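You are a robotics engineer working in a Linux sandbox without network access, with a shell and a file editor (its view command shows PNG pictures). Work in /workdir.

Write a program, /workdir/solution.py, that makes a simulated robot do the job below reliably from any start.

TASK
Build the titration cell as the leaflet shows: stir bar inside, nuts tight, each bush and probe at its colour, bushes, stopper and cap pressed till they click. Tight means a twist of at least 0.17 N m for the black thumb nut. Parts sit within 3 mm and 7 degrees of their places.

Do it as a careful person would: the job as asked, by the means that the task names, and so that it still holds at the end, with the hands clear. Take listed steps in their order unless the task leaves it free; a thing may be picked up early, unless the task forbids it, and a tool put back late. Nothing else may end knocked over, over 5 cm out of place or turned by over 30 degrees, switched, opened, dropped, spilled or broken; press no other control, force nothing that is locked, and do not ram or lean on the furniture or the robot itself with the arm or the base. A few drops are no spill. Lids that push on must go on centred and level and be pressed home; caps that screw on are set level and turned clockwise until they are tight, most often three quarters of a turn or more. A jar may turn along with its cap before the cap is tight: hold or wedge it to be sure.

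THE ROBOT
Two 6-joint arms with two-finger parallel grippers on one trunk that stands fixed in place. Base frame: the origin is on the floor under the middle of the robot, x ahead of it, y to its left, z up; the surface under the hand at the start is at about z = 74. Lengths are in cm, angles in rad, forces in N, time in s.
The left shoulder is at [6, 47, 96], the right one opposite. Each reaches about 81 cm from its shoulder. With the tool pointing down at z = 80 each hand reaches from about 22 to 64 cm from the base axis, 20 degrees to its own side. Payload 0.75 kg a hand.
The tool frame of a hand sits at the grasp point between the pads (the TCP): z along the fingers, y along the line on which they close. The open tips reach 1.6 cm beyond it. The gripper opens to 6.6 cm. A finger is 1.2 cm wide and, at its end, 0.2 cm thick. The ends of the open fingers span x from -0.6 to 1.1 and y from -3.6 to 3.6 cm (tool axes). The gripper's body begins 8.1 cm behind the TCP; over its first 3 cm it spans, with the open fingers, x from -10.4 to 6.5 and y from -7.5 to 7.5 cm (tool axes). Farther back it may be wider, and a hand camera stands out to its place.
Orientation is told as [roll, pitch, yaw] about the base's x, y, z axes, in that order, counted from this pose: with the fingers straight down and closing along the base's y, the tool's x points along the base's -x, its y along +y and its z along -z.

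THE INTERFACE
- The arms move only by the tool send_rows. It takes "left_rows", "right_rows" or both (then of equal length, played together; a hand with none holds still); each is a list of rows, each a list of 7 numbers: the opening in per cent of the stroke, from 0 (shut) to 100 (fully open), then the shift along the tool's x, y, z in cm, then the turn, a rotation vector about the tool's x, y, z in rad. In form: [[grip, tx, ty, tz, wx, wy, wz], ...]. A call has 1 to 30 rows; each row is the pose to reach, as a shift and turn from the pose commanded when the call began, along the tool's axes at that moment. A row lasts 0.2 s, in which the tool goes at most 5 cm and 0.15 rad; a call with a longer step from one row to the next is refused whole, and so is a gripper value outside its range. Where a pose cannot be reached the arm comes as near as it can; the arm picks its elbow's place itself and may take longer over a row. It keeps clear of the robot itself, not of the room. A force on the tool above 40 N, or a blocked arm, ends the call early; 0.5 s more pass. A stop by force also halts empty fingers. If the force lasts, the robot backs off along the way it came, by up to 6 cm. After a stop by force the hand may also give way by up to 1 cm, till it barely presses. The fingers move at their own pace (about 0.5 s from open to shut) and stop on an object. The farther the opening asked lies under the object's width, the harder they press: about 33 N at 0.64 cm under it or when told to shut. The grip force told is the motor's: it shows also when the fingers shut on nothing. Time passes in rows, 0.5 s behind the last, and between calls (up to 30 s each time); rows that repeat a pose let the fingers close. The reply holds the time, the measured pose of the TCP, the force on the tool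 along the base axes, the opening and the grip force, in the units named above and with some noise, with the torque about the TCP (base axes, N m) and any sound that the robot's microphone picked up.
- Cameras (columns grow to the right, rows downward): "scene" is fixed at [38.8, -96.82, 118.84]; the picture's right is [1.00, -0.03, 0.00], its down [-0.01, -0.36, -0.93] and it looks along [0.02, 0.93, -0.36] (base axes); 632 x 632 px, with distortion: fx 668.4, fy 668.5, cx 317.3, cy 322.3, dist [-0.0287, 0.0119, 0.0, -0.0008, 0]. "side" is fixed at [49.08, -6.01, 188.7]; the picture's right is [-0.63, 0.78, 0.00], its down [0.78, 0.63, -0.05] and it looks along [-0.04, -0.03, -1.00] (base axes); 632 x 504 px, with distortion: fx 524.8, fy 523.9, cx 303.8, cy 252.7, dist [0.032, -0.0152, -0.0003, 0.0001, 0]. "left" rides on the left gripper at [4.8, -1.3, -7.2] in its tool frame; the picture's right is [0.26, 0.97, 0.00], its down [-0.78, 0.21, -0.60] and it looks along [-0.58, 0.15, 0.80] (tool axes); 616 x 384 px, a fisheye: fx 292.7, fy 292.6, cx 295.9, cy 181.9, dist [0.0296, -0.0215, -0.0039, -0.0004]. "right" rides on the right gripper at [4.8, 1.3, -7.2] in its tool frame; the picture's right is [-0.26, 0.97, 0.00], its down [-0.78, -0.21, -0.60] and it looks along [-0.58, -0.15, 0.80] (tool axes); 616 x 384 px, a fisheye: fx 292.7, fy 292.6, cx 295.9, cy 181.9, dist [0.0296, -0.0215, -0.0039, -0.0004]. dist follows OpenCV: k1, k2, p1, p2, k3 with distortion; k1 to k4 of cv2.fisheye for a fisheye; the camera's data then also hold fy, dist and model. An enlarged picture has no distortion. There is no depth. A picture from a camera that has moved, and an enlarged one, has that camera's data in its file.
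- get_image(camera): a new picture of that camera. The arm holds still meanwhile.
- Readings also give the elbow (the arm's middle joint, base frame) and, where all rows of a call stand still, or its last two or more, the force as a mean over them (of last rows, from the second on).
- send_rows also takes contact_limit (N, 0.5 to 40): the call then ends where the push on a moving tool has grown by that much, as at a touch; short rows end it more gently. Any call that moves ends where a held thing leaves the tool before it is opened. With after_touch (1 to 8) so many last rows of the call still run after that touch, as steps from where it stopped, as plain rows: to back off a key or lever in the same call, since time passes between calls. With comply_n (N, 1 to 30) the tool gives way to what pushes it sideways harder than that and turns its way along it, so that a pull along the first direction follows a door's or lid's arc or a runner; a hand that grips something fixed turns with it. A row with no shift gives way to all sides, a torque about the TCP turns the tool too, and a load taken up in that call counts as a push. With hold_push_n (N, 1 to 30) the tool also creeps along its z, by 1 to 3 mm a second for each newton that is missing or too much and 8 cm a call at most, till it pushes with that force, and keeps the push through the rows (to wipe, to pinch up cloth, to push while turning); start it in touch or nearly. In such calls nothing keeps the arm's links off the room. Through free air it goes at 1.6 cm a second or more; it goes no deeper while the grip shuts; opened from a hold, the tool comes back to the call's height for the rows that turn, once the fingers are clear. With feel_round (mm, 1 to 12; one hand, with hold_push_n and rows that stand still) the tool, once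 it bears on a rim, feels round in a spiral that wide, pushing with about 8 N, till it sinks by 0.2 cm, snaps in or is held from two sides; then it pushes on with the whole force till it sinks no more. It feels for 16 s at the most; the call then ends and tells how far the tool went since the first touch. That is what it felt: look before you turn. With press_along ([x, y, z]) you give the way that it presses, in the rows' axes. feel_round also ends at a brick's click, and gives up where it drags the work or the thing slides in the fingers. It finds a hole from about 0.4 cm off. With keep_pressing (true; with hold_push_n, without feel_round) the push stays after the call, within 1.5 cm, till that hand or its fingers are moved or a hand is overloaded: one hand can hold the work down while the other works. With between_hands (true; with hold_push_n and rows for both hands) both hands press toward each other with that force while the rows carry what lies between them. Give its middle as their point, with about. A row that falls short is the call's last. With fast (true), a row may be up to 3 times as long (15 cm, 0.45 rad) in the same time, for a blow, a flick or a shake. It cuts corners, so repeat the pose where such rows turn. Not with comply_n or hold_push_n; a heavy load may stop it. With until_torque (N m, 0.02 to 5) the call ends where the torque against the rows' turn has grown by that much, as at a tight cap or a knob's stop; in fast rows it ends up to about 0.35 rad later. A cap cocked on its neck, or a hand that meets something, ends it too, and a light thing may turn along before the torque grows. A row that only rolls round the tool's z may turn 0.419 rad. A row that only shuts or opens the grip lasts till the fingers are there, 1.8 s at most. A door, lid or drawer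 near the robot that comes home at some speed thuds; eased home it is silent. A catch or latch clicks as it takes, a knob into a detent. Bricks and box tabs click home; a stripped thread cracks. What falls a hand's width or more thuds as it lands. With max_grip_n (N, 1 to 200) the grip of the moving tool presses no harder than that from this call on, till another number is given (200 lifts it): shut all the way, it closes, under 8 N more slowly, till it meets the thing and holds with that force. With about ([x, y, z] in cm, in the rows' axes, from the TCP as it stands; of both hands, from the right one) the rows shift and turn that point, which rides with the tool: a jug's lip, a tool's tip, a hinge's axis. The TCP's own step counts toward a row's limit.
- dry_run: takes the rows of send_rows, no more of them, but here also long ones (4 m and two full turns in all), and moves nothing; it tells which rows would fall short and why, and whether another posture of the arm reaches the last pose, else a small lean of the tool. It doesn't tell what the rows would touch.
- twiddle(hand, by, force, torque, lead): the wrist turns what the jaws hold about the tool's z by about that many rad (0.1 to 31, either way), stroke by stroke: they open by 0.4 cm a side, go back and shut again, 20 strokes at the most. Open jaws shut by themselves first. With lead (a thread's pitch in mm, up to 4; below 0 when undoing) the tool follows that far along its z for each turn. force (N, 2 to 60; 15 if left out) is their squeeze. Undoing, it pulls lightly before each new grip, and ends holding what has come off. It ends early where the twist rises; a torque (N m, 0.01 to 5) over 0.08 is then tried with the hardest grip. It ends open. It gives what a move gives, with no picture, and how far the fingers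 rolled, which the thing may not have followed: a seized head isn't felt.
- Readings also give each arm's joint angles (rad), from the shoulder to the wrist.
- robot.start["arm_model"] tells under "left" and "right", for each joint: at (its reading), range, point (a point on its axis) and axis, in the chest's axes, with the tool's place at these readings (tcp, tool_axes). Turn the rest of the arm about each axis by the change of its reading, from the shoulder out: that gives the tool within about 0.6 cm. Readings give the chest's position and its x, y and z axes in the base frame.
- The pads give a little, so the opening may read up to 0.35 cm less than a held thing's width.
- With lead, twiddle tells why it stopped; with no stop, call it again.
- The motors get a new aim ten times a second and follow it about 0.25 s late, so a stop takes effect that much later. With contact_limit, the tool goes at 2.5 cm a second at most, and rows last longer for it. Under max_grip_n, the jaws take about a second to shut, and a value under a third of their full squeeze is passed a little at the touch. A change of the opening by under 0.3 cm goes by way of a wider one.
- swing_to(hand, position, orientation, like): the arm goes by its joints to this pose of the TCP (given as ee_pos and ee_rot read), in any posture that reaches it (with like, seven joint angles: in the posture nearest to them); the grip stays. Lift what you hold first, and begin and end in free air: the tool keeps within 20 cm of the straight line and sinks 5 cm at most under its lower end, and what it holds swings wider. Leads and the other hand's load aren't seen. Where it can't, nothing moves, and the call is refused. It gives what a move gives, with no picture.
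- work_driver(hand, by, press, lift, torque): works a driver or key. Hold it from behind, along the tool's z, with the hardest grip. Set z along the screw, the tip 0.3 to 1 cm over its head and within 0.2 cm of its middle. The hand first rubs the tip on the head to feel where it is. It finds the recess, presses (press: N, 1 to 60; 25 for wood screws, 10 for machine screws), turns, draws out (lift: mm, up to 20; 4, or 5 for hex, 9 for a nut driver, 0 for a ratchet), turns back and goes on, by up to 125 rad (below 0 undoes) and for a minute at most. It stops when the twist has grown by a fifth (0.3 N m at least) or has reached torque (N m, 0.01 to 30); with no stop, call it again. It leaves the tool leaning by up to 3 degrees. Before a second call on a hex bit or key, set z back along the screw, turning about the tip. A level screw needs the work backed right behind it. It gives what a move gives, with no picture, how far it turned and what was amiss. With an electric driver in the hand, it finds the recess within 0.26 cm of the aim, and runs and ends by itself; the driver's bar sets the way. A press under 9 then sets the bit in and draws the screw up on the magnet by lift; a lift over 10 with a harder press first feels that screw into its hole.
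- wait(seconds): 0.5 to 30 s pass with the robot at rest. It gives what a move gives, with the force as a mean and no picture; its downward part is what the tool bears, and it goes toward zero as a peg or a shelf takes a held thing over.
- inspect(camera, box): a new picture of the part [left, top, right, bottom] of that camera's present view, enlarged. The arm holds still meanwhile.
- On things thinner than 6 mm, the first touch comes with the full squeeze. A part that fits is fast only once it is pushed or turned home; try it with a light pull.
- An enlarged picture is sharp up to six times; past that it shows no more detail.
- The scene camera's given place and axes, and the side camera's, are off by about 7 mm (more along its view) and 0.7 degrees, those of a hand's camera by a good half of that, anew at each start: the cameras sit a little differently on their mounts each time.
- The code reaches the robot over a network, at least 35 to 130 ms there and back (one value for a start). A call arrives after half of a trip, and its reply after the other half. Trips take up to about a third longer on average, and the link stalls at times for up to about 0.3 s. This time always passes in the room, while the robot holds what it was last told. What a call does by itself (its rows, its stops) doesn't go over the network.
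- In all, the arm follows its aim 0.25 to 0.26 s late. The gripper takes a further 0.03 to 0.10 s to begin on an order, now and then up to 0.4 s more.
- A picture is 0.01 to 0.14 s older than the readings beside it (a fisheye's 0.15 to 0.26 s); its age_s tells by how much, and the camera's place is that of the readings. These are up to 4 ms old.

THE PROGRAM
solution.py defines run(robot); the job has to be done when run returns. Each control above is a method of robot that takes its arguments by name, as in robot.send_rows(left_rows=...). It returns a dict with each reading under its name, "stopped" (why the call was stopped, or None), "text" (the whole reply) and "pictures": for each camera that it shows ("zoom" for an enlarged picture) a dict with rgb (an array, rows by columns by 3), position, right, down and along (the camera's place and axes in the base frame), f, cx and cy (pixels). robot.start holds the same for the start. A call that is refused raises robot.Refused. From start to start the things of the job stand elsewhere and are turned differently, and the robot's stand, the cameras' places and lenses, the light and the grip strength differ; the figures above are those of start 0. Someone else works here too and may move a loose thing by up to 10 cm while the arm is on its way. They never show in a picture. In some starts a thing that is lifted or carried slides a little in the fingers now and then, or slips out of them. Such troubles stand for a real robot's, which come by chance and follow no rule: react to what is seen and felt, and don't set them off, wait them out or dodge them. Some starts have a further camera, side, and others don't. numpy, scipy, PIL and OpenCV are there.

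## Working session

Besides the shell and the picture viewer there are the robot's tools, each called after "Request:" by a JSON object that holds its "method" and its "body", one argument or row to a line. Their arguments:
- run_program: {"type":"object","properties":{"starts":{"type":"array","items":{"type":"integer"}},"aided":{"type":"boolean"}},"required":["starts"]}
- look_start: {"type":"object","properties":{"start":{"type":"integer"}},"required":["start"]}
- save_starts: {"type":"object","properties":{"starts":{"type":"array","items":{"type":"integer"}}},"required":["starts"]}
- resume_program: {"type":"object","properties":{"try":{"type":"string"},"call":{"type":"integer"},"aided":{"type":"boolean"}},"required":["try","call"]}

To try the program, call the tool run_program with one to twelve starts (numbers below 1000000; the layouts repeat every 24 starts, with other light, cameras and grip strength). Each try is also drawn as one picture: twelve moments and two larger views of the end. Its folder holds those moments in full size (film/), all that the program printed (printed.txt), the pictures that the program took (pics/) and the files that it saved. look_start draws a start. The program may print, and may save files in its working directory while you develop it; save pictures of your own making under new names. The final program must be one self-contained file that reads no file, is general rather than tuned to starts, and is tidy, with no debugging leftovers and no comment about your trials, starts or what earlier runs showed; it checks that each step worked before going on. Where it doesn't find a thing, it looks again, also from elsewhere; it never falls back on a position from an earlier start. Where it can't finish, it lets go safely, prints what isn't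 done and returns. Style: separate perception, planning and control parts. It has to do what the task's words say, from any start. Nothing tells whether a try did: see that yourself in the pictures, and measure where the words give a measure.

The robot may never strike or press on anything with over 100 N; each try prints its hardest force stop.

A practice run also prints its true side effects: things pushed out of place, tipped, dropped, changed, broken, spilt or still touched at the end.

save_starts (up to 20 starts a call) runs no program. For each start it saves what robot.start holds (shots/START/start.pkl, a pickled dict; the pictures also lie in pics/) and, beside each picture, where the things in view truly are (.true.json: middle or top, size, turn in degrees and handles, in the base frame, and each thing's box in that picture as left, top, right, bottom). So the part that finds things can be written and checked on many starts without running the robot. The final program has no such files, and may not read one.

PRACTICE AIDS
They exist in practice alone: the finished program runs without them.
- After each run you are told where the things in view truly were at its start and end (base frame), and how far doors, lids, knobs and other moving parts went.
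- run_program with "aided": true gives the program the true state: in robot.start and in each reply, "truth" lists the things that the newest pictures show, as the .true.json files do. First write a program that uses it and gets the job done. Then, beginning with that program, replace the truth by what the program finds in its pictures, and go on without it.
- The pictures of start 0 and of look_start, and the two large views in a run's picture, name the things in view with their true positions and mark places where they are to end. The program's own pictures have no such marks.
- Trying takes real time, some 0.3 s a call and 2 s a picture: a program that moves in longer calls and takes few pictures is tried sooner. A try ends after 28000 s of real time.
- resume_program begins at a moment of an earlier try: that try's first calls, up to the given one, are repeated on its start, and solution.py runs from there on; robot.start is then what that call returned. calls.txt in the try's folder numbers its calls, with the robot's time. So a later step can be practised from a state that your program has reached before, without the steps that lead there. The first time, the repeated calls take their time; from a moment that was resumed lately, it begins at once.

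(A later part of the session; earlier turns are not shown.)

```bash
cd /workdir && cat src/h_job.py
```

```text
# ======================================================================================
# The job
# ======================================================================================

ATTEMPTS = 10
MOVES = 12                  # how many carries and looks one attempt at a part may take
STANDOFF = 2.5              # how far the fingers rise off a part that they have fitted
SEARCH_RADIUS = 0.12        # how far round its aim a part is tried that keeps missing its seat
# Forces in N, downward and outward. A firm press through a probe can pop its bush; light ones
# click it in again.
TOUCH = (0.5, 0)
LIGHT_PRESSES = [TOUCH, (3, 0), (0.5, -2), (3, 0), (0.5, 2), (3, 0)]
FIRM_PRESSES = [TOUCH, (3, 0), (6, 0), *LIGHT_PRESSES, (10, 0), *LIGHT_PRESSES]
FURTHER_ROUNDS = [LIGHT_PRESSES, FIRM_PRESSES] * 2 + [LIGHT_PRESSES] * 4
LIGHT_GRIP, FIRM_GRIP = 6.0, 28.0       # N; the fingers slip on a nut before its thread strips
TIGHT, AMPLY_TIGHT = 0.21, 0.28         # N m, with room for the error of the reading
FIRM_STROKES = 9
NEARLY_DOWN = 0.04
TURNING_PLAY = 1.0


class Job:
    """Builds the cell, part by part."""

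    def __init__(self, robot):
        self.link = Link(robot)
        self.arms = self.link.arms
        self.world = World()
        self.sight = Sight(self.link, self.arms, self.world)
        self.planner = Planner(self.arms, self.world)
        self.lookouts = itertools.cycle([None, *self.arms])
        self.latches_due = 0    # the count of latches once the part at hand is fast
        self.undone = {part.name: "is not in place" for part in self.world.parts}

    def run(self):
        try:
            self.persist(self.explore)
            self.assemble()
        except Trouble as trouble:
            print(f"Giving up: {trouble}")
        self.withdraw()
        for name, fault in self.undone.items():
            print(f"Not done: the {name} {fault}")

    def assemble(self):
        for step in self.world.steps:
            parts = self.planner.in_order(step)
            for part in parts:
                self.install(part)
            if parts[0].kind is NUT:
                self.clamp(*parts)

    def install(self, part):
        self.latches_due = self.link.latches + part.kind.clicks
        self.persist(self.fit, part)
        if part.kind is NUT:
            self.undone[part.name] = "is not tight"
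        elif self.link.latches < self.latches_due:
            self.undone[part.name] = "was not heard to click"
        else:
            del self.undone[part.name]
        debug("snap", self, part.name)

    def persist(self, action, *arguments):
        """Does an action, and takes it up again from where things stand after each trouble."""
        patience = ATTEMPTS
        while True:
            try:
                if patience < ATTEMPTS:
                    self.take_stock()
                return action(*arguments)
            except Trouble as trouble:
                debug("say", "TROUBLE", trouble)
                patience -= ATTEMPTS / 2 if isinstance(trouble, Loss) else 1
                if patience <= 0:
                    raise
                print(f"Trying again: {trouble}")

    def take_stock(self):
        """Lets things come to rest, notes what the hands have lost, and opens the empty ones."""
        self.link("wait", seconds=1.5)
        for arm in self.arms:
            if arm.has_lost_load:
                arm.load.lose(arm.tool(PAD))
                arm.load = None
            if not arm.load and arm.opening == 0.0:
                arm.open_to(arm.width + RELEASE_PLAY)

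    def withdraw(self):
        """Puts back what a hand still holds, and takes both hands clear."""
        for arm in self.arms:
            try:
                self.take_stock()
                if arm.load:
                    self.set_down(arm, arm.load.leg.start.pose, arm.load.leg.start.rise)
                if self.world.cell.pose:
                    self.stand_by(arm)
            except Trouble as trouble:
                print(f"The {arm.side} hand is not clear: {trouble}")

    # Getting about

    def cross(self, arm, goal, move=Arm.swing):
        """Takes an arm, over all that stands in its way, to a posture; False if it finds no way."""
        if arm.is_stretched:
            arm.flex()
        for rise, over in self.planner.swings(arm, goal):
            if np.abs(rise - arm.q).max() > 0.01:
                arm.track(arm.linkage.straight_way(arm.q, rise))
            if move(arm, over):
                arm.track(arm.linkage.straight_way(arm.q, goal))
                return True
        return False

    def travel(self, arm, goal):
        """Takes an arm to a posture in free air; if need be, the other one makes way."""
        if not (self.cross(arm, goal)
                or self.cross(arm.other, self.planner.aside(arm.other)) and self.cross(arm, goal)
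                or self.cross(arm, goal, Arm.steer)):
            raise Trouble(f"the {arm.side} arm finds no way")

    def is_watching(self, arm):
        return np.linalg.norm(arm.tool.p - arm.linkage.tool(self.planner.watching(arm)).p) < 2.0

    def stand_by(self, arm):
        if not self.is_watching(arm):
            self.travel(arm, self.planner.watching(arm))

    def reach(self, arm, tool):
        """Takes an arm to a tool pose, once the other one looks on."""
        self.stand_by(arm.other)
        twist = np.abs(arm.tool.twist_to(tool))
        if arm.is_adrift or max(twist[:2]) > 1.5 or max(twist[3:]) > 0.2:
            self.travel(arm, arm.linkage.solve(tool.p, tool.R))
        elif twist[2] > 1.0:
            arm.glide(arm.tool.raised(tool.p[2] - arm.tool.p[2]))

    # Looking

    def look_from(self, arm, postures):
        views = []
        for posture in postures:
            self.travel(arm, posture)
            if arm.opening < STROKE:
                arm.open_to(STROKE)
            views.append(self.sight.take(arm))
        return views

    def explore(self):
        """Finds the cell, calibrates both arms on it, and finds the parts."""
        self.find_cell()
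        views = []
        for arm in self.arms:
            self.stand_by(arm.other)
            own = self.look_from(arm, self.planner.tour(arm))
            self.sight.calibration.learn(arm, own)
            if self.sight.calibration.count(arm) < 3:
                raise Trouble(f"the {arm.side} hand's camera does not show the cell")
            views += own
        debug("explored", self, views)
        self.sight.survey([placed(view) for view in views])
        debug("snap", self, "survey")
        for part in self.world.parts:
            if part.pose is None:
                self.find(part)

    def find_cell(self):
        """Looks for the cell with each camera in turn, going on from the one that was last used."""
        for arm in itertools.islice(self.lookouts, 3):
            if arm is None:
                view, tilt = self.sight.take_scene(), 0.012
            else:
                view, tilt = self.look_from(arm, [self.planner.overview(arm)])[0], 0.05
            if self.sight.find_cell(view, tilt):
                return
        raise Loss("the cell is nowhere to be seen")

    def find(self, part):
        """Looks for a part near where it last was, and then all over the table."""
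        found = []
        for place in self.planner.haunts(part):
            arm = min(self.arms, key=lambda arm: flat_distance(arm.linkage.shoulder, place))
            self.stand_by(arm.other)
            views = self.look_from(arm, self.planner.round_trip(arm, place))
            debug("finding", self, part, views, place)
            if part.host.pose and flat_distance(place, part.home.p) < 4.0:
                part.pose = self.sight.in_seat(part, views)
                if part.pose:
                    part.leg = self.planner.in_place(part) or part.leg
                    return
            found += self.sight.around(part, views, place)
            if any(match.likelihood > CONVINCING for match in found):
                break
        part.pose = likeliest(found)
        if part.pose is None:
            raise Loss(f"the {part.name} is nowhere to be seen")

    def gauge(self, arm, part):
        if not self.is_watching(arm.other):
            self.cross(arm.other, self.planner.watching(arm.other))
        if not self.sight.gauge(arm, part):
            if arm.load is not part:
                part.doubt()
            raise Trouble(f"the {part.name} does not show at its seat")

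    # Carrying

    def fit(self, part):
        """Brings a part to its own place, by way of other places if it has to."""
        for _ in range(MOVES):
            if any(arm.load for arm in self.arms):
                self.deliver(part.leg)
            elif part.pose is None:
                self.find(part)
            elif not part.is_started:
                self.pick(part)
            elif part.kind is BAR or self.secure(part.leg):
                part.fitted = True
                return
        raise Trouble(f"the {part.name} gets no nearer to its place")

    def pick(self, part):
        for leeway in (0.15, 0.7):
            leg = self.approach(part)
            if np.linalg.norm(leg.start.pose.twist_to(part.pose)[3:]) < leeway:
                break
        else:
            raise Trouble(f"the {part.name} seems turned another way at each look")
        part.tried.append(leg.pick)
        self.grasp(leg.arm, part, leg.hold)
        part.tried.pop()
        leg.arm.glide(leg.arm.tool.raised(leg.start.rise))

    def approach(self, part):
        """Plans a part's way, takes a hand over it and looks at it closely; gives the first leg."""
        legs = self.planner.route(part) or self.planner.way_out(part)
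        if not legs:
            part.doubt()
            raise Trouble(f"there is no way to bring the {part.name} to its place")
        leg = part.leg = legs[0]
        debug("say", "leg", part.name, [(l.arm.side, round(np.degrees(np.pi - l.pick.tilt)), round(l.cost, 1)) for l in legs])
        self.reach(leg.arm, leg.pick.raised(HOVER))
        leg.arm.open_to(leg.opening)
        if not self.sight.spot(leg.arm, part):
            part.tried.append(leg.pick)
            part.doubt()
            raise Trouble(f"the {part.name} is not where it was")
        return leg

    def grasp(self, arm, part, hold):
        """Comes down on a part from over it, and takes it in a given hold."""
        tool = part.pose @ hold.inverse()
        arm.glide(tool.raised(max(arm.tool.p[2] - tool.p[2] - 1.0, 1.0)), tool)
        arm.settle(tool, PAD, spread((0.13, 0.13, 0.15), 0.03))
        arm.shut()
        debug("grip", arm.width, hold.twist_to(arm.tool.inverse() @ part.pose))
        width, midway = part.kind.pinched(hold)
        if not arm.grips(width):
            part.doubt()
            raise Trouble(f"the fingers missed the {part.name}")
        hold = arm.tool.inverse() @ part.pose
        arm.load, arm.hold = part, hold.shifted(-hold(midway) * [0, 1, 0])

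    def release(self, arm, rise):
        """Lets go of a load that rests on something, without pulling at it."""
        arm.press(arm.q, *TOUCH)
        self.let_go(arm, rise)

    def let_go(self, arm, rise):
        width = arm.load_width
        arm.load.pose, arm.load = arm.tool @ arm.hold, None
        arm.open_to(width + RELEASE_PLAY)
        arm.glide(arm.tool.raised(rise))

    def set_down(self, arm, pose, rise):
        part, tool = arm.load, pose @ arm.hold.inverse()
        self.reach(arm, tool.raised(rise))
        arm.glide(tool.raised(-0.2), pace=1.0)
        self.release(arm, rise)
        part.pose = pose

    def deliver(self, leg):
        """Takes the load to the end of a leg, and lets go of it there."""
        arm, part = leg.arm, leg.arm.load
        if not leg.end.is_last:
            self.set_down(arm, leg.goal, leg.end.rise)
            return
        tool = leg.goal @ arm.hold.inverse()
        self.reach(arm, tool.raised(leg.end.rise))
        if part.kind is BAR:
            arm.glide(tool, pace=1.0)
            arm.settle(tool, PAD, spread((0.08, 0.08, 0.2), 0.02))
            self.let_go(arm, leg.end.rise)
            part.lose(part.home.p)
        else:
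            self.gauge(arm, part)
            self.enter(arm)
            self.push_home(arm, FIRM_PRESSES)

    # Fitting

    def secure(self, leg):
        """Checks a part in its seat, and presses it anew till it is seen and heard to be home."""
        arm, part = leg.arm, leg.end.part
        self.reach(arm, (part.pose @ leg.hold.inverse()).raised(STANDOFF))
        for presses in [*FURTHER_ROUNDS, None]:
            self.gauge(arm, part)
            debug("say", "  at", part.home_for(part.pose).twist_to(part.pose)[:5], part.is_down, self.link.latches - self.latches_due)
            if part.is_down and (self.link.latches >= self.latches_due or not presses):
                part.pose = part.pose if part.host is self.world.cell else part.home_for(part.pose)
                return True
            if not part.is_started:
                return False
            if presses:
                presses = presses if part.is_down else FIRM_PRESSES
                arm.open_to(part.kind.width + RELEASE_PLAY)
                self.grasp(arm, part, leg.hold)
                self.push_home(arm, presses)
        raise Trouble(f"the {part.name} does not go home")

    def enter(self, arm):
        """Starts the load into its seat; the shoulder alone takes it over the last of the way."""
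        part, kind = arm.load, arm.load.kind
        if part.misses > 1:
            arm.hold = arm.hold @ Pose(rot_z(2.4 * part.misses) @ [SEARCH_RADIUS, 0, 0])
        tip = arm.hold.p
        mouth = arm.line_to(arm.over_seat(kind.entry), 9.0)[-1]
        lift = np.eye(6)[1] / arm.linkage.jacobian(mouth, arm.linkage.tool(mouth)(tip))[2, 1]
        poise = arm.bias @ arm.linkage.tool(mouth + 0.4 * lift)
        arm.glide(poise)
        spin = 0.008 if kind is LID else 0.1
        arm.settle(poise, tip, spread((0.06, 0.06, 0.25), (0.02, 0.02, spin)), 6)
        down = arm.q - lift * (arm.height - kind.entry + 0.2)
        arm.track([(arm.q + down) / 2, down])
        debug("enter", self, arm)
        for depth in (0.8, 1.4):
            arm.glide(arm.over_seat(kind.entry - depth), pace=0.3)
            debug("enter", self, arm)
            if arm.height < kind.entry - 0.35:
                return
        part.misses += 1
        raise Trouble(f"the {part.name} does not go into its seat")

    def push_home(self, arm, presses):
        """Takes the load down its seat in stages, presses it till it is home, and lets go."""
        part, kind = arm.load, arm.load.kind
        for height in np.arange(kind.thread + 0.1, arm.height - 0.3, 1.6)[::-1]:
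            arm.glide(arm.over_seat(height), pace=0.5)
            debug("enter", self, arm)
            if arm.height > height + 1.0:
                arm.glide(arm.over_seat(arm.height), pace=0.5)
                self.gauge(arm, part)
                if not part.is_started:
                    raise Trouble(f"the {part.name} has missed its seat")
                break
        else:
            seated = arm.line_to(arm.over_seat(kind.thread), 9.0)[-1]
            for force, outward in presses:
                arm.press(seated, force, outward)
                debug("enter", self, arm)
                if self.link.latches >= self.latches_due and (
                        kind.clicks or arm.height < kind.thread + 0.1 or force > 5):
                    break
        self.release(arm, STANDOFF)
        height = np.clip(part.height_of(part.pose), 0.0, kind.entry - 0.2)
        part.pose = part.home_for(part.pose).raised(height)

    # Screwing

    def clamp(self, first, second):
        """Tightens both nuts; the second is run down beforehand, so that the lid stays level."""
        self.persist(self.run_down, second, NEARLY_DOWN)
        for nut in (first, second):
            self.persist(self.tighten, nut)
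            del self.undone[nut.name]
            debug("snap", self, nut.name)

    def tighten(self, nut):
        """Runs a nut down its thread, wrenches it tight and checks that it is down."""
        arm, tools = self.run_down(nut, -NEARLY_DOWN)
        twist = self.wrench(arm, nut, tools[:len(tools) // 2 + 4][-8:])
        arm.glide(arm.tool.raised(STANDOFF))
        self.gauge(arm, nut)
        if twist < TIGHT or nut.height_of(nut.pose) > NUT.thread / 2:
            raise Trouble(f"the {nut.name} is not tight")
        nut.pose = nut.home

    def run_down(self, nut, end):
        """Turns a nut down to a height on its thread, with a light grip that slips once it is snug.

        Gives the arm that did it, and its tool poses of a stroke.
        """
        if not nut.fitted:
            self.fit(nut)
        arm, tools = self.planner.stroke(nut)
        self.reach(arm, tools[0].raised(STANDOFF + NUT.thread))
        arm.open_to(NUT.width + TURNING_PLAY)
        self.gauge(arm, nut)
        if not nut.is_down:
            nut.fitted = False
            raise Trouble(f"the {nut.name} is not on its thread")
        height, nut.pose = max(nut.height_of(nut.pose), 0.0), nut.home
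        debug("say", "  height", round(height, 2))
        arm.glide(tools[0].raised(height + 0.8))
        arm.settle(tools[0].raised(height), PAD, spread(0.15, 0.03))
        heights = np.arange(height, end, -THREAD_PITCH * STROKE_STEP / (2 * np.pi))
        for k in range(0, len(heights), len(tools) - 1):
            stroke = [tool.raised(max(heights[k], 0.0)) for tool in tools[:len(heights) - k + 1]]
            arm.settle(stroke[0], PAD, spread(0.3, 0.05))
            self.take_nut(arm, nut, LIGHT_GRIP)
            arm.glide(*stroke[1:])
            arm.open_to(NUT.width + TURNING_PLAY)
            arm.glide(*stroke[-2::-1])
        return arm, tools

    def wrench(self, arm, nut, tools):
        """Turns a snug nut on in small steps; gives the twist that at least three of them have met.

        What the joints' friction shows as twist is first read in the same steps with open fingers.
        """
        def twist_at(tool):
            arm.glide(tool)
            return arm.torque[2]

        (lead, start, *steps), twists = tools, [0.0] * 3
        arm.glide(lead, start)
        friction = np.maximum([twist_at(tool) for tool in steps], 0.0)
        debug("say", "  friction", arm.side, friction)
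        for _ in range(FIRM_STROKES):
            arm.glide(lead, start)
            self.take_nut(arm, nut, FIRM_GRIP)
            for tool, idle in zip(steps, friction):
                debug("twist", self, arm, nut, idle, tool is steps[0])
                twists = heapq.nlargest(3, [*twists, twist_at(tool) - idle])
                if min(twists) > AMPLY_TIGHT:
                    break
            debug("twist", self, arm, nut, idle, False)
            arm.open_to(NUT.width + TURNING_PLAY)
            if min(twists) > AMPLY_TIGHT:
                break
        return min(twists)

    def take_nut(self, arm, nut, grip):
        arm.shut(grip)
        if not arm.grips(nut.kind.width):
            raise Trouble(f"the fingers missed the {nut.name}")


def run(robot):
    Job(robot).run()
```

```bash
cd /workdir && cat src/e_perception.py
```

```text
# ======================================================================================
# Perception: calibrating the arms, finding the things and gauging what is held
# ======================================================================================

# Shares of a thing's edges that must show, and likelihoods of a match.
GAUGED, SEEN, SPOTTED, SEATED, PLAIN, DOUBTLESS = 0.5, 0.55, 0.6, 0.72, 0.82, 0.9
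LIKELY, CONVINCING = 0.45, 0.68
MAP_PITCH = 0.4
SHIFTS, TILTS = np.eye(6)[:3], np.eye(6)[2:5]
SLIDES = np.eye(6)[[0, 2, 4]]           # how a part can move between the pads, in tool axes
SWIVELS = [0.0, 0.1, -0.1, 0.2, -0.2, 0.35, -0.35]
LID_PLAY = spread((0.1, 0.1, 0.01), (0.002, 0.002, 0.01))


class World:
    """The things on the table; a pose of None means that a thing has not been found."""

    def __init__(self):
        self.cell = Body("cell", CELL)
        self.steps = parts_list(self.cell)
        self.parts = [part for step in self.steps for part in step]
        self.fixtures = []
        self.ground = None      # a solid over that part of the table which is known to be there

    @property
    def bodies(self):
        return [body for body in (self.cell, *self.parts, *self.fixtures) if body.pose is not None]

    def clear(self):
        self.fixtures = []
        for part in self.parts:
            part.pose = None

    def is_free(self, point):
        return all(body.gaps(point[None], 1.0)[0] > 0.0 for body in self.bodies)

    def doubt(self, part, body, rest):
        """What speaks against a part being where a body is, in a way to rest."""
        point, is_upset = body.middle, rest != part.kind.first_rest
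        overlap = -min(body.gap_to(other, 1.0) for other in self.bodies)
        sunk = rest != "racked" and overlap > (0.6 if is_upset else 0.3)
        by_leaflet = point[0] > self.cell.pose.p[0] + LEAFLET + 1.5
        way = 0.0 if part.last_seen is None else flat_distance(point, part.last_seen)
        return (0.4 * sunk + 0.2 * by_leaflet + 0.12 * part.vain_looks(point)
                + 0.1 * is_upset + 0.004 * way)

    def covers(self, part):
        """What may hide a part at its seat; what reaches through the lid is too faint to go by."""
        vessel = [Body("vessel", VESSEL, self.cell.pose)] * (part.host is not self.cell)
        return [body for body in self.bodies if body is not part] + vessel

    @property
    def shelves(self):
        """The level faces over the table on which a part may come to lie: middle and half size."""
        cell = self.cell.pose
        lids = [part.pose for part in self.parts if part.kind is LID and part.pose]
        return [(cell(UP * VESSEL_FLOOR), (VESSEL_RADIUS,) * 2), (cell(UP * PLATE_TOP), (6.5, 9.5)),
                *((lid(UP * LID_TOP), (9.0, 9.0)) for lid in lids),
                *((body.pose.p * [1, 1, 0] + UP * body.top, (body.shape.hull.radius,) * 2)
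                  for body in self.fixtures)]


class Calibration:
    """Learns how the joints and hand cameras truly sit, from pictures of the fingers and cell."""

    OFFSET_SPREAD = np.array([0.015, 0.015, 0.015, 0.04, 0.04, 0.04])
    JOINT_NOISE = np.array([0.002, 0.002, 0.003, 0.006, 0.006, 0.006])
    MOUNT_SPREAD = spread(0.45, 0.006)
    CELL_FREEDOM = [0, 1, 5]

    def __init__(self, arms, cell):
        self.arms, self.cell = arms, cell
        self.samples = {}
        self.mounts = {arm: (arm.mount, np.diag(self.MOUNT_SPREAD) ** 2) for arm in arms}

    def fit_mount(self, arm, views):
        """Fits the open fingers to the median of the pictures, in which the background fades."""
        view = views[0].at(arm.told_mount)
        view.rgb = np.percentile([v.rgb for v in views], 60, axis=0).astype(np.uint8)
        view.blurs, view.rig, view.others = {}, [], []
        fingers = Body("fingers", finger_shape(STROKE), Pose())
        camera = Unknown(view, self.MOUNT_SPREAD)
        shifts = grid(*[span(1.2, 0.12)] * 3, [0], [0], [0])
        view.pose = view.pose.nudged(-best_move([view], [fingers], [], shifts, ORIGIN, 0.12)[0])
        fit([view], [fingers], [], [camera], 0.2)
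        if support([view], [fingers], []) > SEEN:
            arm.mount = view.pose
            self.mounts[arm] = view.pose, 4 * camera.covariance

    def add(self, view, angle):
        """Locates a camera, which may be turned by an angle, by the cell in its picture."""
        located = placed(view).at(view.pose)
        if not in_sight(located, [self.cell], [], 120):
            return
        aim_camera(located, [self.cell], [], angle)
        camera = Unknown(located, spread(2.0, 0.06))
        for reach in (1.0, 0.4):
            fit([located], [self.cell], [], [camera], reach)
        if support([located], [self.cell], [], 100) > SEEN:
            self.samples[view] = self.cell.pose.inverse() @ located.pose, 4 * camera.covariance
            self.solve()

    def solve(self):
        count = 12 * len(self.arms) + len(self.CELL_FREEDOM)
        for _ in range(4):
            blocks = [self.sample_rows(view, count) for view in self.samples]
            blocks += [self.prior_rows(arm, count) for arm in self.arms]
            blocks.append((0.1 * np.eye(count)[-3:], np.zeros(3)))
            step = np.linalg.lstsq(*map(np.concatenate, zip(*blocks)), rcond=None)[0]
            for arm, change in zip(self.arms, step[:-3].reshape(-1, 12)):
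                arm.offsets, arm.mount = arm.offsets + change[:6], arm.mount.nudged(change[6:])
            self.cell.pose = self.cell.pose.nudged(np.eye(6)[:, self.CELL_FREEDOM] @ step[-3:])

    def sample_rows(self, view, count):
        arm, (relative, covariance) = view.arm, self.samples[view]
        q = view.reading + arm.offsets
        expected, measured = arm.camera_at(view.reading), self.cell.pose @ relative
        jacobian = arm.linkage.jacobian(q, expected.p)
        rows, first = np.zeros((6, count)), 12 * self.arms.index(arm)
        rows[:, first:first + 12] = np.c_[jacobian, np.kron(np.eye(2), arm.linkage.tool(q).R)]
        rows[:, -3:] = -lever(measured.p - self.cell.pose.p)[:, self.CELL_FREEDOM]
        root = whitener(covariance + (jacobian * self.JOINT_NOISE ** 2) @ jacobian.T)
        miss = root @ expected.twist_to(measured)
        root = root / np.sqrt(1 + miss @ miss / 25)
        return root @ rows, root @ expected.twist_to(measured)

    def prior_rows(self, arm, count):
        mount, covariance = self.mounts[arm]
        root = np.diag(np.r_[1 / self.OFFSET_SPREAD, np.zeros(6)])
        root[6:, 6:] = whitener(covariance)
        rows = np.eye(count)[12 * self.arms.index(arm):][:12]
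        return root @ rows, root @ np.r_[-arm.offsets, arm.mount.twist_to(mount)]

    def learn(self, arm, views):
        self.fit_mount(arm, views)
        for view in views * 2:
            if view not in self.samples:
                self.add(view, 0.04 if self.count(arm) > 1 else 0.13)

    def count(self, arm):
        return sum(view.arm is arm for view in self.samples)


def placed(view):
    """Puts a hand camera's view, and the fingers in it, where the calibration now has them."""
    view.pose = view.arm.camera_at(view.reading)
    view.rig = [fingers.at(view.arm.mount.inverse()) for fingers in view.rig]
    return view


def whitener(covariance):
    return np.linalg.inv(np.linalg.cholesky(covariance))


class ColourMap:
    """A level sheet over a face: at each point, the share of the views that see a colour."""

    def __init__(self, views, covers, middle, half, height):
        self.axes, self.floor = [middle[k] + span(half[k], MAP_PITCH) for k in (0, 1)], middle[2]
        size = [len(axis) for axis in self.axes]
        points = at_height(grid(*self.axes), self.floor + height)
        seen, votes = np.zeros(len(points)), {}
        for view in views:
            weight = np.minimum(view.scale(points), 12.0) ** 2 * view.shows(points, covers)
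            columns, rows = view.project(points[weight > 0]).round().astype(int).T
            seen += weight
            for colour, mask in view.masks.items():
                votes.setdefault(colour, np.zeros(len(points)))[weight > 0] += \
                    weight[weight > 0] * mask[rows, columns]
        self.shares = {colour: (vote / (seen + 15.0)).reshape(size)
                       for colour, vote in votes.items()}

    def patches(self, colour, footprint, yaws):
        """Where, and how turned, patches of a colour with this outline lie: (merit, place, yaw)."""
        half = int(np.abs(footprint).max() * 1.42 / MAP_PITCH) + 4
        cells = grid(*[np.arange(-half, half + 1) * MAP_PITCH] * 2)
        planes = ConvexHull(footprint).equations
        merits = []
        for yaw in yaws:
            outside = (cells @ rot_z(yaw)[:2, :2] @ planes[:, :2].T + planes[:, 2]).max(1)
            inner, ring = outside < 0.05, np.abs(outside - 1.0) < 0.6
            kernel = (inner / inner.sum() - ring / ring.sum()).reshape(2 * half + 1, -1)
            merits.append(cv2.filter2D(self.shares[colour], -1, kernel))
        merit, turn = np.max(merits, 0), np.argmax(merits, 0)
        peaks = np.argwhere((merit >= cv2.dilate(merit, np.ones((9, 9)))) & (merit > 0.08))
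        found = [(merit[i, j], np.array([self.axes[0][i], self.axes[1][j], self.floor]),
                  yaws[turn[i, j]]) for i, j in peaks]
        return sorted(found, key=lambda patch: -patch[0])


class Match:
    """A thing on a level face, fitted from a rough pose to the nearest views of it."""

    def __init__(self, thing, guess, turn, views, covers):
        self.thing, self.body, self.turn = thing, thing.at(guess), turn
        self.covers = [cover for cover in covers if cover.name != thing.name]
        top = self.body.middle * [1, 1, 0] + UP * (self.body.top - 0.5)
        views = sorted(views, key=lambda view: -view.scale(top))
        views = (view.at(view.pose) for view in views if view.shows(top[None], self.covers)[0])
        self.views, self.share, self.likelihood = list(itertools.islice(views, 6)), 0.0, 0.0
        if self.views:
            self.refine(top, turn)

    def refine(self, top, turn):
        twists = grid(span(1.2, 0.2), span(1.2, 0.2), [0], [0], [0], {-turn, 0.0, turn})
        twist, _ = best_move(self.views[:4], [self.body], self.covers, twists, top, 0.2)
        self.body.pose = self.body.pose.turned(rot_exp(twist[3:]), top).shifted(twist[:3])
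        unknowns = [Unknown(self.body, spread((1.0, 1.0, 1e-3), (1e-4, 1e-4, 2 * turn + 1e-4))),
                    *(Unknown(view, spread(0.1, 1e-4)) for view in self.views)]
        fit(self.views, [self.body], self.covers, unknowns, 0.3)
        self.share = support(self.views, [self.body], self.covers, 30)

    def weigh(self, odds):
        """Works out the likelihood: clear edges speak for the part, colour beyond them against."""
        if self.share:
            edges = [Edges(view, self.body, self.covers) for view in self.views]
            clear = np.concatenate([each.hits() * each.weight for each in edges]).mean()
            spill = np.mean([each.spill(self.thing.kind.colour) for each in edges])
            self.likelihood = odds + clear - 0.7 * spill - 0.15 / len(edges)


class Sight:
    """Takes pictures and keeps the world up to date with them."""

    def __init__(self, link, arms, world):
        self.link, self.arms, self.world = link, arms, world
        self.calibration = Calibration(arms, world.cell)
        self.lenses = {arm: View(link.start["pictures"][arm.side]) for arm in arms}

    def take_scene(self):
        return View(self.link("get_image", camera="scene")["pictures"]["scene"])

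    def take(self, arm):
        return self.hand_view(arm, self.link("get_image", camera=arm.side)["pictures"][arm.side])

    def zoom(self, arm, point, radius):
        """An enlarged picture of what lies within a radius of a point."""
        lens = self.lenses[arm].at(arm.camera)
        half = np.clip(radius * lens.scale(point), 32, lens.size[1] / 2 - 1)
        middle = np.clip(lens.project(point), half, lens.size - 1 - half)
        box = [int(round(edge)) for edge in (*(middle - half), *(middle + half))]
        reply = self.link("inspect", camera=arm.side, box=box)
        return self.hand_view(arm, reply["pictures"]["zoom"])

    def hand_view(self, arm, picture):
        view = View(picture)
        view.arm, view.reading, view.pose = arm, arm.reading, arm.camera
        view.rig = [arm.bodies()[0].at(arm.mount.inverse())]
        view.others = arm.other.bodies()
        return view

    def find_cell(self, view, tilt):
        """Locates the cell in a view that may be off by tilt; False if it does not show."""
        def guess(seen, pose, half):
            shifts = grid(span(half, 0.5), span(half, 0.5), [0], [0], [0], span(0.3, 0.15))
            twist, score = best_move([seen], [cell.at(pose)], [], shifts, pose.p, 0.5)
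            pose = pose.nudged(twist)
            return score * seen.shows(pose(CELL.skin), []).mean() ** 3, pose

        def refine(camera, pose, farther):
            line = cell.at(pose).middle - camera.p
            shift = unit(line * [1, 1, 0]) * farther
            seen = view.at(camera.turned(rot_between(line, line + shift), camera.p))
            body = cell.at(guess(seen, pose.shifted(shift), 1.5)[1])
            unknowns = [Unknown(body, spread((9.0, 9.0, 1e-3), (1e-4, 1e-4, 0.2))),
                        Unknown(seen, spread(0.7, tilt), prior=view.pose)]
            for reach in (1.0, 0.4):
                fit([seen], [body], [], unknowns, reach)
            return support([seen], [body], [], 150), seen.pose, body.pose

        cell = self.world.cell
        guesses = [guess(view, Pose([x, y, TABLE]), 4.0)
                   for x, y in grid(np.arange(34, 75, 8), np.arange(-28, 29, 8))]
        guesses.sort(key=lambda scored: -scored[0])
        fits = [refine(view.pose, pose, farther)
                for _, pose in guesses[:5] for farther in (-5, 0, 5)]
        for step in (3.0, 2.0, 1.0):
            _, camera, pose = max(fits, key=lambda scored: scored[0])
            fits += [refine(camera, pose, farther) for farther in span(2 * step, step)]
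        share, _, pose = max(fits, key=lambda scored: scored[0])
        debug("say", "cell", round(share, 2), pose.p)
        cell.pose = pose if share > GAUGED else None
        return share > GAUGED

    def candidates(self, part, rest, sheet):
        """Where a part may be in one of its ways to rest: (merit, pose of the spot under it)."""
        kind, resting = part.kind, part.kind.centred(rest)
        height = {"racked": RACK_TOP + 0.7, "upright": 1.0}.get(rest, 0.6)
        corners, yaws = circle(kind.width / 2, 12), [0.0]
        if kind in (LID, BAR):
            corners = resting(kind.shape.hull.corners)[:, :2]
            yaws = np.arange(36) * np.pi / 18 if kind is LID else np.arange(12) * np.pi / 12
        for merit, at, yaw in sheet(height).patches(kind.colour, corners, yaws):
            if self.world.is_free(at + UP * resting(kind.mark)):
                yield merit, Pose(at, rot_z(yaw))

    def matches(self, part, rests, views, sheet):
        """The places where a part is likely to be, resting in one of some ways."""
        world, found, least = self.world, [], 0.0
        for rest in rests:
            for merit, spot in itertools.islice(self.candidates(part, rest, sheet), 5):
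                covers = world.bodies + [Body("socket", SOCKET, spot)] * (rest == "racked")
                for guess in rested_guesses(part.kind, rest, spot) if merit > least else []:
                    match = Match(part, *guess, views, covers)
                    match.weigh(0.3 * merit - world.doubt(part, match.body, rest))
                    found.append(match)
                    least = max(least, 0.4 * merit * (match.likelihood > CONVINCING))
        debug("matches", part, found)
        return [match for match in found if match.likelihood > LIKELY]

    def sheets(self, views, middle, half):
        """Gives, for a height, the colour map over a level face."""
        return lru_cache(lambda height: ColourMap(views, self.world.bodies, middle, half, height))

    def in_seat(self, part, views):
        """The pose of a part if it shows in its own place, else None."""
        if part.kind is BAR:
            sheet = self.sheets(views, *self.world.shelves[0])
            return likeliest(self.matches(part, ["lying"], views, sheet))
        match = closest(Match(part, part.home.raised(height), 0.0, views, self.world.covers(part))
                        for height in set(np.linspace(0, part.kind.thread, 3)))
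        if (match.share - 0.03 * part.vain_looks(match.body.middle) > SEATED
                and flat_distance(match.body.pose.p, part.home.p) < 0.6):
            return part.home.raised(part.height_of(match.body.pose))
        return None

    def around(self, part, views, place):
        """The matches of a lost part on the table round a place, and on what stands there."""
        found = self.matches(part, part.kind.rests, views, self.sheets(views, place, (16.0, 16.0)))
        rests = [rest for rest in part.kind.rests if rest != "racked"]
        for middle, half in self.world.shelves:
            if flat_distance(middle, place) < 16.0:
                found += self.matches(part, rests, views, self.sheets(views, middle, half))
        return found

    def search(self, parts, views, sheet, apart=np.inf):
        """Puts parts, as laid out and at most so far apart, where they are likeliest together."""
        def agree(first, second):
            a, b = first.body, second.body
            return 1.5 < flat_distance(a.middle, b.middle) < apart and a.gap_to(b, 1.0) > -0.2

        options = [[None, *self.matches(part, [part.kind.first_rest], views, sheet)]
                   for part in parts]
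        choices = [[match for match in choice if match] for choice in itertools.product(*options)]
        choices.sort(key=lambda choice: -sum(match.likelihood - LIKELY / 2 for match in choice))
        for match in next(choice for choice in choices
                          if all(agree(*pair) for pair in itertools.combinations(choice, 2))):
            match.thing.pose = match.body.pose

    def survey(self, views):
        """Finds the parts as they were laid out, and what else stands among them."""
        world = self.world
        world.clear()
        area = world.cell.pose.p + [-5.0, -3.0, 0.0], (21.0, 42.0)
        bar, lid, nuts, bushes, stopper, probes, cap = world.steps
        self.search(probes, views, self.sheets(views, *area), RACK_SPAN)
        racked = [probe.pose.p[:2] for probe in probes if probe.pose is not None]
        world.fixtures += [rack_around(racked)] if racked else []
        sheet = self.sheets(views, *area)
        squares = sheet(2.2).patches("white", rectangle(2.0, 2.0), np.arange(6) * np.pi / 12)
        blocks = [Match(Body("block", BLOCK), Pose(at, rot_z(yaw)), 0.12, views, world.bodies)
                  for _, at, yaw in squares[:4]]
        blocks.sort(key=lambda block: -block.share)
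        world.fixtures += [block.body for block in blocks[:1] if block.share > SEEN]
        for parts in (lid, nuts, bushes + cap, stopper, bar):
            self.search(parts, views, sheet)
        corners = np.vstack([body.pose(body.shape.hull.corners) for body in world.bodies])
        world.ground = slab(outline(corners[:, :2]), 0.0, 2 * TABLE)

    def spot(self, arm, part):
        """Locates a loose part from close by; False if it is no longer where it was.

        One that hardly matches may have tipped over, or have been mistaken from afar.
        """
        view, kind = self.zoom(arm, part.middle, part.shape.hull.radius + 2.0), part.kind
        turn = 0.1 if part.pose.tilt > 0.5 else kind.spin_slack
        match = Match(part, part.pose, turn, [view], self.world.bodies)
        if match.share < SEATED and kind.stands:
            under = Pose([*part.middle[:2], part.bottom], rot_z(part.pose.yaw))
            other = closest(Match(part, *guess, [view], self.world.bodies) for rest in kind.rests
                            for guess in rested_guesses(kind, rest, under))
            match = other if other.share > PLAIN else match
        if match.share > SPOTTED:
            tilt = 0.015 if "racked" in kind.rests else 1e-4
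            deviations = spread((0.5, 0.5, 0.02), (tilt, tilt, match.turn + 1e-4))
            fit([view], [match.body], match.covers, [Unknown(match.body, deviations)], 0.1)
            part.pose = match.body.pose
        debug("spot", part.name, match.share, [view], [part], match.covers)
        return match.share > SPOTTED

    def landmarks(self, part):
        """The things by which the cameras are located when a part is brought to its seat."""
        cell = self.world.cell
        fitted = [other for other in self.world.parts if other.fitted and other.kind is not BAR]
        return [body for body in [cell] * (part.host is cell) + fitted if body is not part]

    def locate(self, view, landmarks, covers, slack):
        """Moves a view's pose to where the landmarks match; gives it as an unknown."""
        camera, found = Unknown(view, spread(0.2, 0.008)), []
        if not in_sight(view, landmarks, covers):
            return camera
        wide = slack * (0.35 + 0.025 * np.linalg.norm(landmarks[0].middle - view.pose.p))
        for sizes in ((), (0.2,), (wide, 0.2)):
            view.pose = camera.prior
            for size in sizes:
                shifts = grid(*[span(size, size / 9)] * 2, span(0.4, 0.4)) @ view.pose.R.T
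                twist, _ = best_move([view], landmarks, covers, np.c_[shifts, 0 * shifts], ORIGIN,
                                     size / 9)
                view.pose = view.pose.nudged(-twist)
            fit([view], landmarks, covers, [camera], 0.15)
            found.append((support([view], landmarks, covers), view.pose))
            if found[-1][0] > DOUBTLESS:
                break
        view.pose = max(found, key=lambda match: match[0])[1]
        return camera

    def look_at_seat(self, arm, part, pose):
        """Enlarged pictures of a part at a pose over its seat, from its own arm and the other."""
        corners = np.vstack([pose(part.shape.hull.corners), part.home(part.shape.hull.corners[:1])])
        middle = (corners.min(0) + corners.max(0)) / 2
        radius = max(4.5, np.linalg.norm(corners - middle, axis=1).max() + 1.5)
        return [self.zoom(eye, middle, radius) for eye in (arm, arm.other)]

    def gauge(self, arm, part, slack=1.0):
        """Measures where a part, held or not, and an arm are to the part's seat.

        slack widens the search. Returns False if the part or the seat fails to show.
        """
        held = arm.load is part
        body = part.at(arm.tool @ arm.hold if held else part.pose)
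        own, _ = views = self.look_at_seat(arm, part, body.pose)
        debug("gauging", self, arm, part, views, slack)
        landmarks = self.landmarks(part)
        covers = [*self.world.covers(part), body]
        cameras = [self.locate(view, landmarks, covers, slack) for view in views]
        if (slack > 1.0 and in_sight(own, landmarks, covers)
                and support(views[1:], landmarks, covers) < GAUGED):
            views, cameras = views[:1], cameras[:1]
        if held:
            tool = own.pose @ arm.mount.inverse()
            guesses = held_guesses(views, part, covers, tool, arm.hold, slack)
            body.pose = trace(views, part, covers, guesses)
            unknown = Unknown(body, spread(9.0, 1.0))
            ties = [(cameras[0], unknown, own.pose.inverse() @ body.pose, spread(0.3, 0.06))]
        else:
            body.pose = trace(views, part, covers, free_guesses(views, part, covers, slack))
            unknown, ties = Unknown(body, spread(0.5, 0.05)), []
        afloat = [Unknown(lid, LID_PLAY) for lid in landmarks[1:] if lid.kind is LID]
        for reach in (0.3, 0.08):
            fit(views, [body, *landmarks], covers, [*cameras, unknown, *afloat], reach, ties)
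        shares = [support(views, [body], covers), support(views, landmarks, covers),
                  *(support([v], landmarks, covers) for v in views
                    if in_sight(v, landmarks, covers))]
        debug("gauge", part.name, shares, views, [body, *landmarks], covers)
        if min(shares) < GAUGED:
            return slack == 1.0 and self.gauge(arm, part, 2.0)
        for view in views:
            view.arm.bias = view.pose @ view.arm.camera_at(view.reading).inverse()
        part.pose = body.pose
        if held:
            arm.hold = arm.tool.inverse() @ body.pose
        return True


def rested_guesses(kind, rest, spot):
    """Rough poses of a part that rests on a spot, each with how far it may be off in its turn."""
    headings, turn = [0.0, np.pi] if kind is LID else [0.0], kind.spin_slack
    if rest == "lying":
        headings, turn = ([0.0], 0.2) if kind is BAR else (np.arange(8) * np.pi / 4, 0.26)
    return [(spot.spun(heading) @ kind.centred(rest), turn) for heading in headings]


def closest(matches):
    return max(matches, key=lambda match: match.share)


def likeliest(matches):
    """The pose of the best of some matches; None for none."""
    return max(matches, key=lambda match: match.likelihood).body.pose if matches else None


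def trace(views, part, covers, guesses):
    """The pose in which a part's edges match best, near one of some guesses."""
    found = []
    for guess in guesses:
        body = part.at(guess)
        for ways, size in ((SHIFTS, 0.25), (TILTS, 0.5), (SHIFTS, 0.15)):
            sweep(views, body, covers, ways, size, body.pose(part.kind.mark))
        fit(views, [body], covers, [Unknown(body, spread(0.3, 0.06))], 0.2)
        found.append((support(views, [body], covers), body.pose))
        if found[-1][0] > DOUBTLESS:
            break
    return max(found, key=lambda match: match[0])[1]


def free_guesses(views, part, covers, slack):
    """Rough poses of a part that has been let go of."""
    body = part.at(part.pose)
    yield body.pose
    sweep(views, body, covers, SHIFTS, 0.9 * slack, body.middle)
    yield body.pose


def held_guesses(views, part, covers, tool, hold, slack):
    """Rough poses of a part that may have slid and swivelled between the pads."""
    slides = SLIDES @ np.kron(np.eye(2), tool.R.T)
    for swivel in SWIVELS:
        body = part.at(tool @ hold.turned(rot_y(swivel), PAD))
        for _ in range(2):
            sweep(views, body, covers, slides, 0.9 * slack, tool(PAD))
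        yield body.pose


def rack_around(places):
    middle, size, degrees = cv2.minAreaRect(np.array(places, np.float32))
    shape = Shape(solids=[slab(rectangle(size[0] / 2 + 2.0, size[1] / 2 + 2.0), 0.0, RACK_TOP)])
    return Body("rack", shape, Pose([*middle, TABLE], rot_z(np.radians(degrees))))
```

```bash
cd /workdir && cat x/liftdrop.py; cat t99.py; for s in 264 267 266 280; do echo "=== $s"; grep -n DROP runs/055_start$s/dev.txt; done
```

```text
VERBOSE={'grip','enter'}
def main(job):
    T=job.link.start['truth'];T=T.get('things',T) if isinstance(T,dict) else T
    real=any('stir' in t['name'] and abs(t['centre'][0]-38.8)+abs(t['centre'][1]+14.9)<0.3 for t in T)
    rng=np.random.default_rng(int(abs(sum(job.link.start['left_joint angles'])*1e4))+DROP_SEED)
    left={p.name:0 if real else int(rng.choice([0,1,2],p=[.62,.3,.08])) for p in job.world.parts}
    def truth(part):
        T=job.robot.get_image(camera='scene').get('truth') or []
        key={'stir bar':'stir','blue probe':'electrode','yellow probe':'temperature','red probe':'dosing','green probe':'frit','orange probe':'drying tube'}.get(part.name,part.name.replace(' bush',' port').replace('left ','').replace('right ',''))
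        return [(t['centre'],t['tilt']) for t in T if key in t['name'] and (part.name=='cap' or 'cap' not in t['name'])]
    glide=Arm.glide
    def dropping(arm,*goals,**kw):
        part=arm.load
        if part and _tb.extract_stack()[-2].name=='pick' and left[part.name]:
            left[part.name]-=1;h=rng.uniform(1.5,3.2)
            glide(arm,arm.tool.raised(h))
            side=arm.side+'_rows';g=min(100,100*(part.kind.width+0.3)/STROKE)
            job.link('send_rows',**{side:[[g,0,0,0,0,0,0]]*2})
            job.link('send_rows',**{side:[[0,0,0,0,0,0,0]]*2})
            print('DROP',part.name,'%.1f'%h,'@',job.robot.n,'w',arm.width,'to',truth(part))
        glide(arm,*goals,**kw)
    Arm.glide=dropping
    job.run()
DROP_SEED=1
from dev import *
import time
for f in sys.argv[1:]:
    job=load(f);part,place=job.sought
    found=job.sight.around(part,job.views,place)
    part.pose=likeliest(found)
    print(part.name,part.middle,part.pose.axis,'cell',job.world.cell.pose.p)
    for fn in (job.planner.route,job.planner.way_out):
        t=time.time();legs=fn(part)
        print([(l.arm.side,round(np.degrees(np.pi-l.pick.tilt)),round(float(l.cost),1),round(float(l.opening),1),l.end.pose.p.round(1).tolist(),round(l.end.pose.tilt,1)) for l in legs],time.time()-t)
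    for b in job.world.bodies:
        if b is not part and b.pose is not None and flat_distance(b.middle,part.middle)<12: print('  near',b.name,b.middle,np.degrees(b.pose.yaw),'gap',part.gap_to(b,9))
=== 264
28:DROP lid 1.7 @ 99 w 0.0 to [([54.6, 26.5, 75.5], 0)]
57:DROP right thumb nut 2.5 @ 175 w 0.0 to [([49.4, 7.8, 86.3], 0), ([31.5, 21.1, 74.7], 0)]
99:DROP orange bush 2.6 @ 491 w 0.02 to [([33.3, 4.5, 75.1], 0)]
107:DROP orange bush 3.1 @ 514 w 0.0 to [([33.6, 4.5, 75.1], 0)]
159:DROP red bush 2.3 @ 648 w 0.02 to [([47.0, -13.0, 75.1], 0)]
178:DROP stopper 3.0 @ 708 w 0.04 to [([36.9, -14.6, 75.5], 180)]
=== 267
22:DROP stir bar 3.0 @ 68 w 0.0 to [([35.6, 12.2, 74.5], 0)]
39:DROP lid 1.8 @ 137 w 0.0 to [([58.5, 22.4, 75.5], 0)]
109:DROP orange bush 1.6 @ 548 w 0.02 to [([44.1, 8.3, 75.1], 0)]
153:DROP yellow bush 2.6 @ 648 w 0.0 to [([40.6, 22.1, 75.1], 0)]
185:DROP stopper 2.1 @ 724 w 0.0 to [([31.5, -8.4, 75.5], 180)]
=== 266
31:DROP lid 3.0 @ 118 w 0.02 to [([63.0, 16.5, 75.5], 0)]
72:DROP right thumb nut 2.1 @ 238 w 0.0 to [([35.6, 16.1, 74.7], 0), ([54.4, 2.8, 86.3], 0)]
120:DROP blue bush 2.2 @ 639 w 0.01 to [([45.9, 23.5, 74.9], 90)]
190:DROP green bush 2.0 @ 726 w 0.02 to [([49.8, -20.5, 75.1], 180)]
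=== 280
22:DROP stir bar 3.2 @ 71 w 0.04 to [([38.6, 4.5, 74.5], 0)]
49:DROP left thumb nut 2.0 @ 166 w 0.0 to [([47.5, 15.1, 74.7], 0), ([33.8, 14.6, 74.7], 0)]
57:DROP left thumb nut 1.9 @ 190 w 0.0 to [([47.3, 15.2, 74.7], 0), ([33.8, 14.6, 74.7], 0)]
109:DROP orange bush 3.0 @ 614 w 0.01 to [([56.9, 1.3, 75.1], 0)]
158:DROP green bush 2.3 @ 735 w 0.0 to [([52.0, -40.9, 75.1], 0)]
178:DROP yellow bush 2.2 @ 787 w 0.02 to [([44.0, 20.4, 75.1], 0)]
212:DROP stopper 1.8 @ 889 w 0.0 to [([33.2, -10.5, 74.8], 90)]
385:DROP blue probe 2.9 @ 1233 w 0.0 to [([62.8, -30.6, 79.8], 0)]
422:DROP yellow probe 3.1 @ 1321 w 0.0 to [([58.6, -27.0, 79.4], 0)]
```

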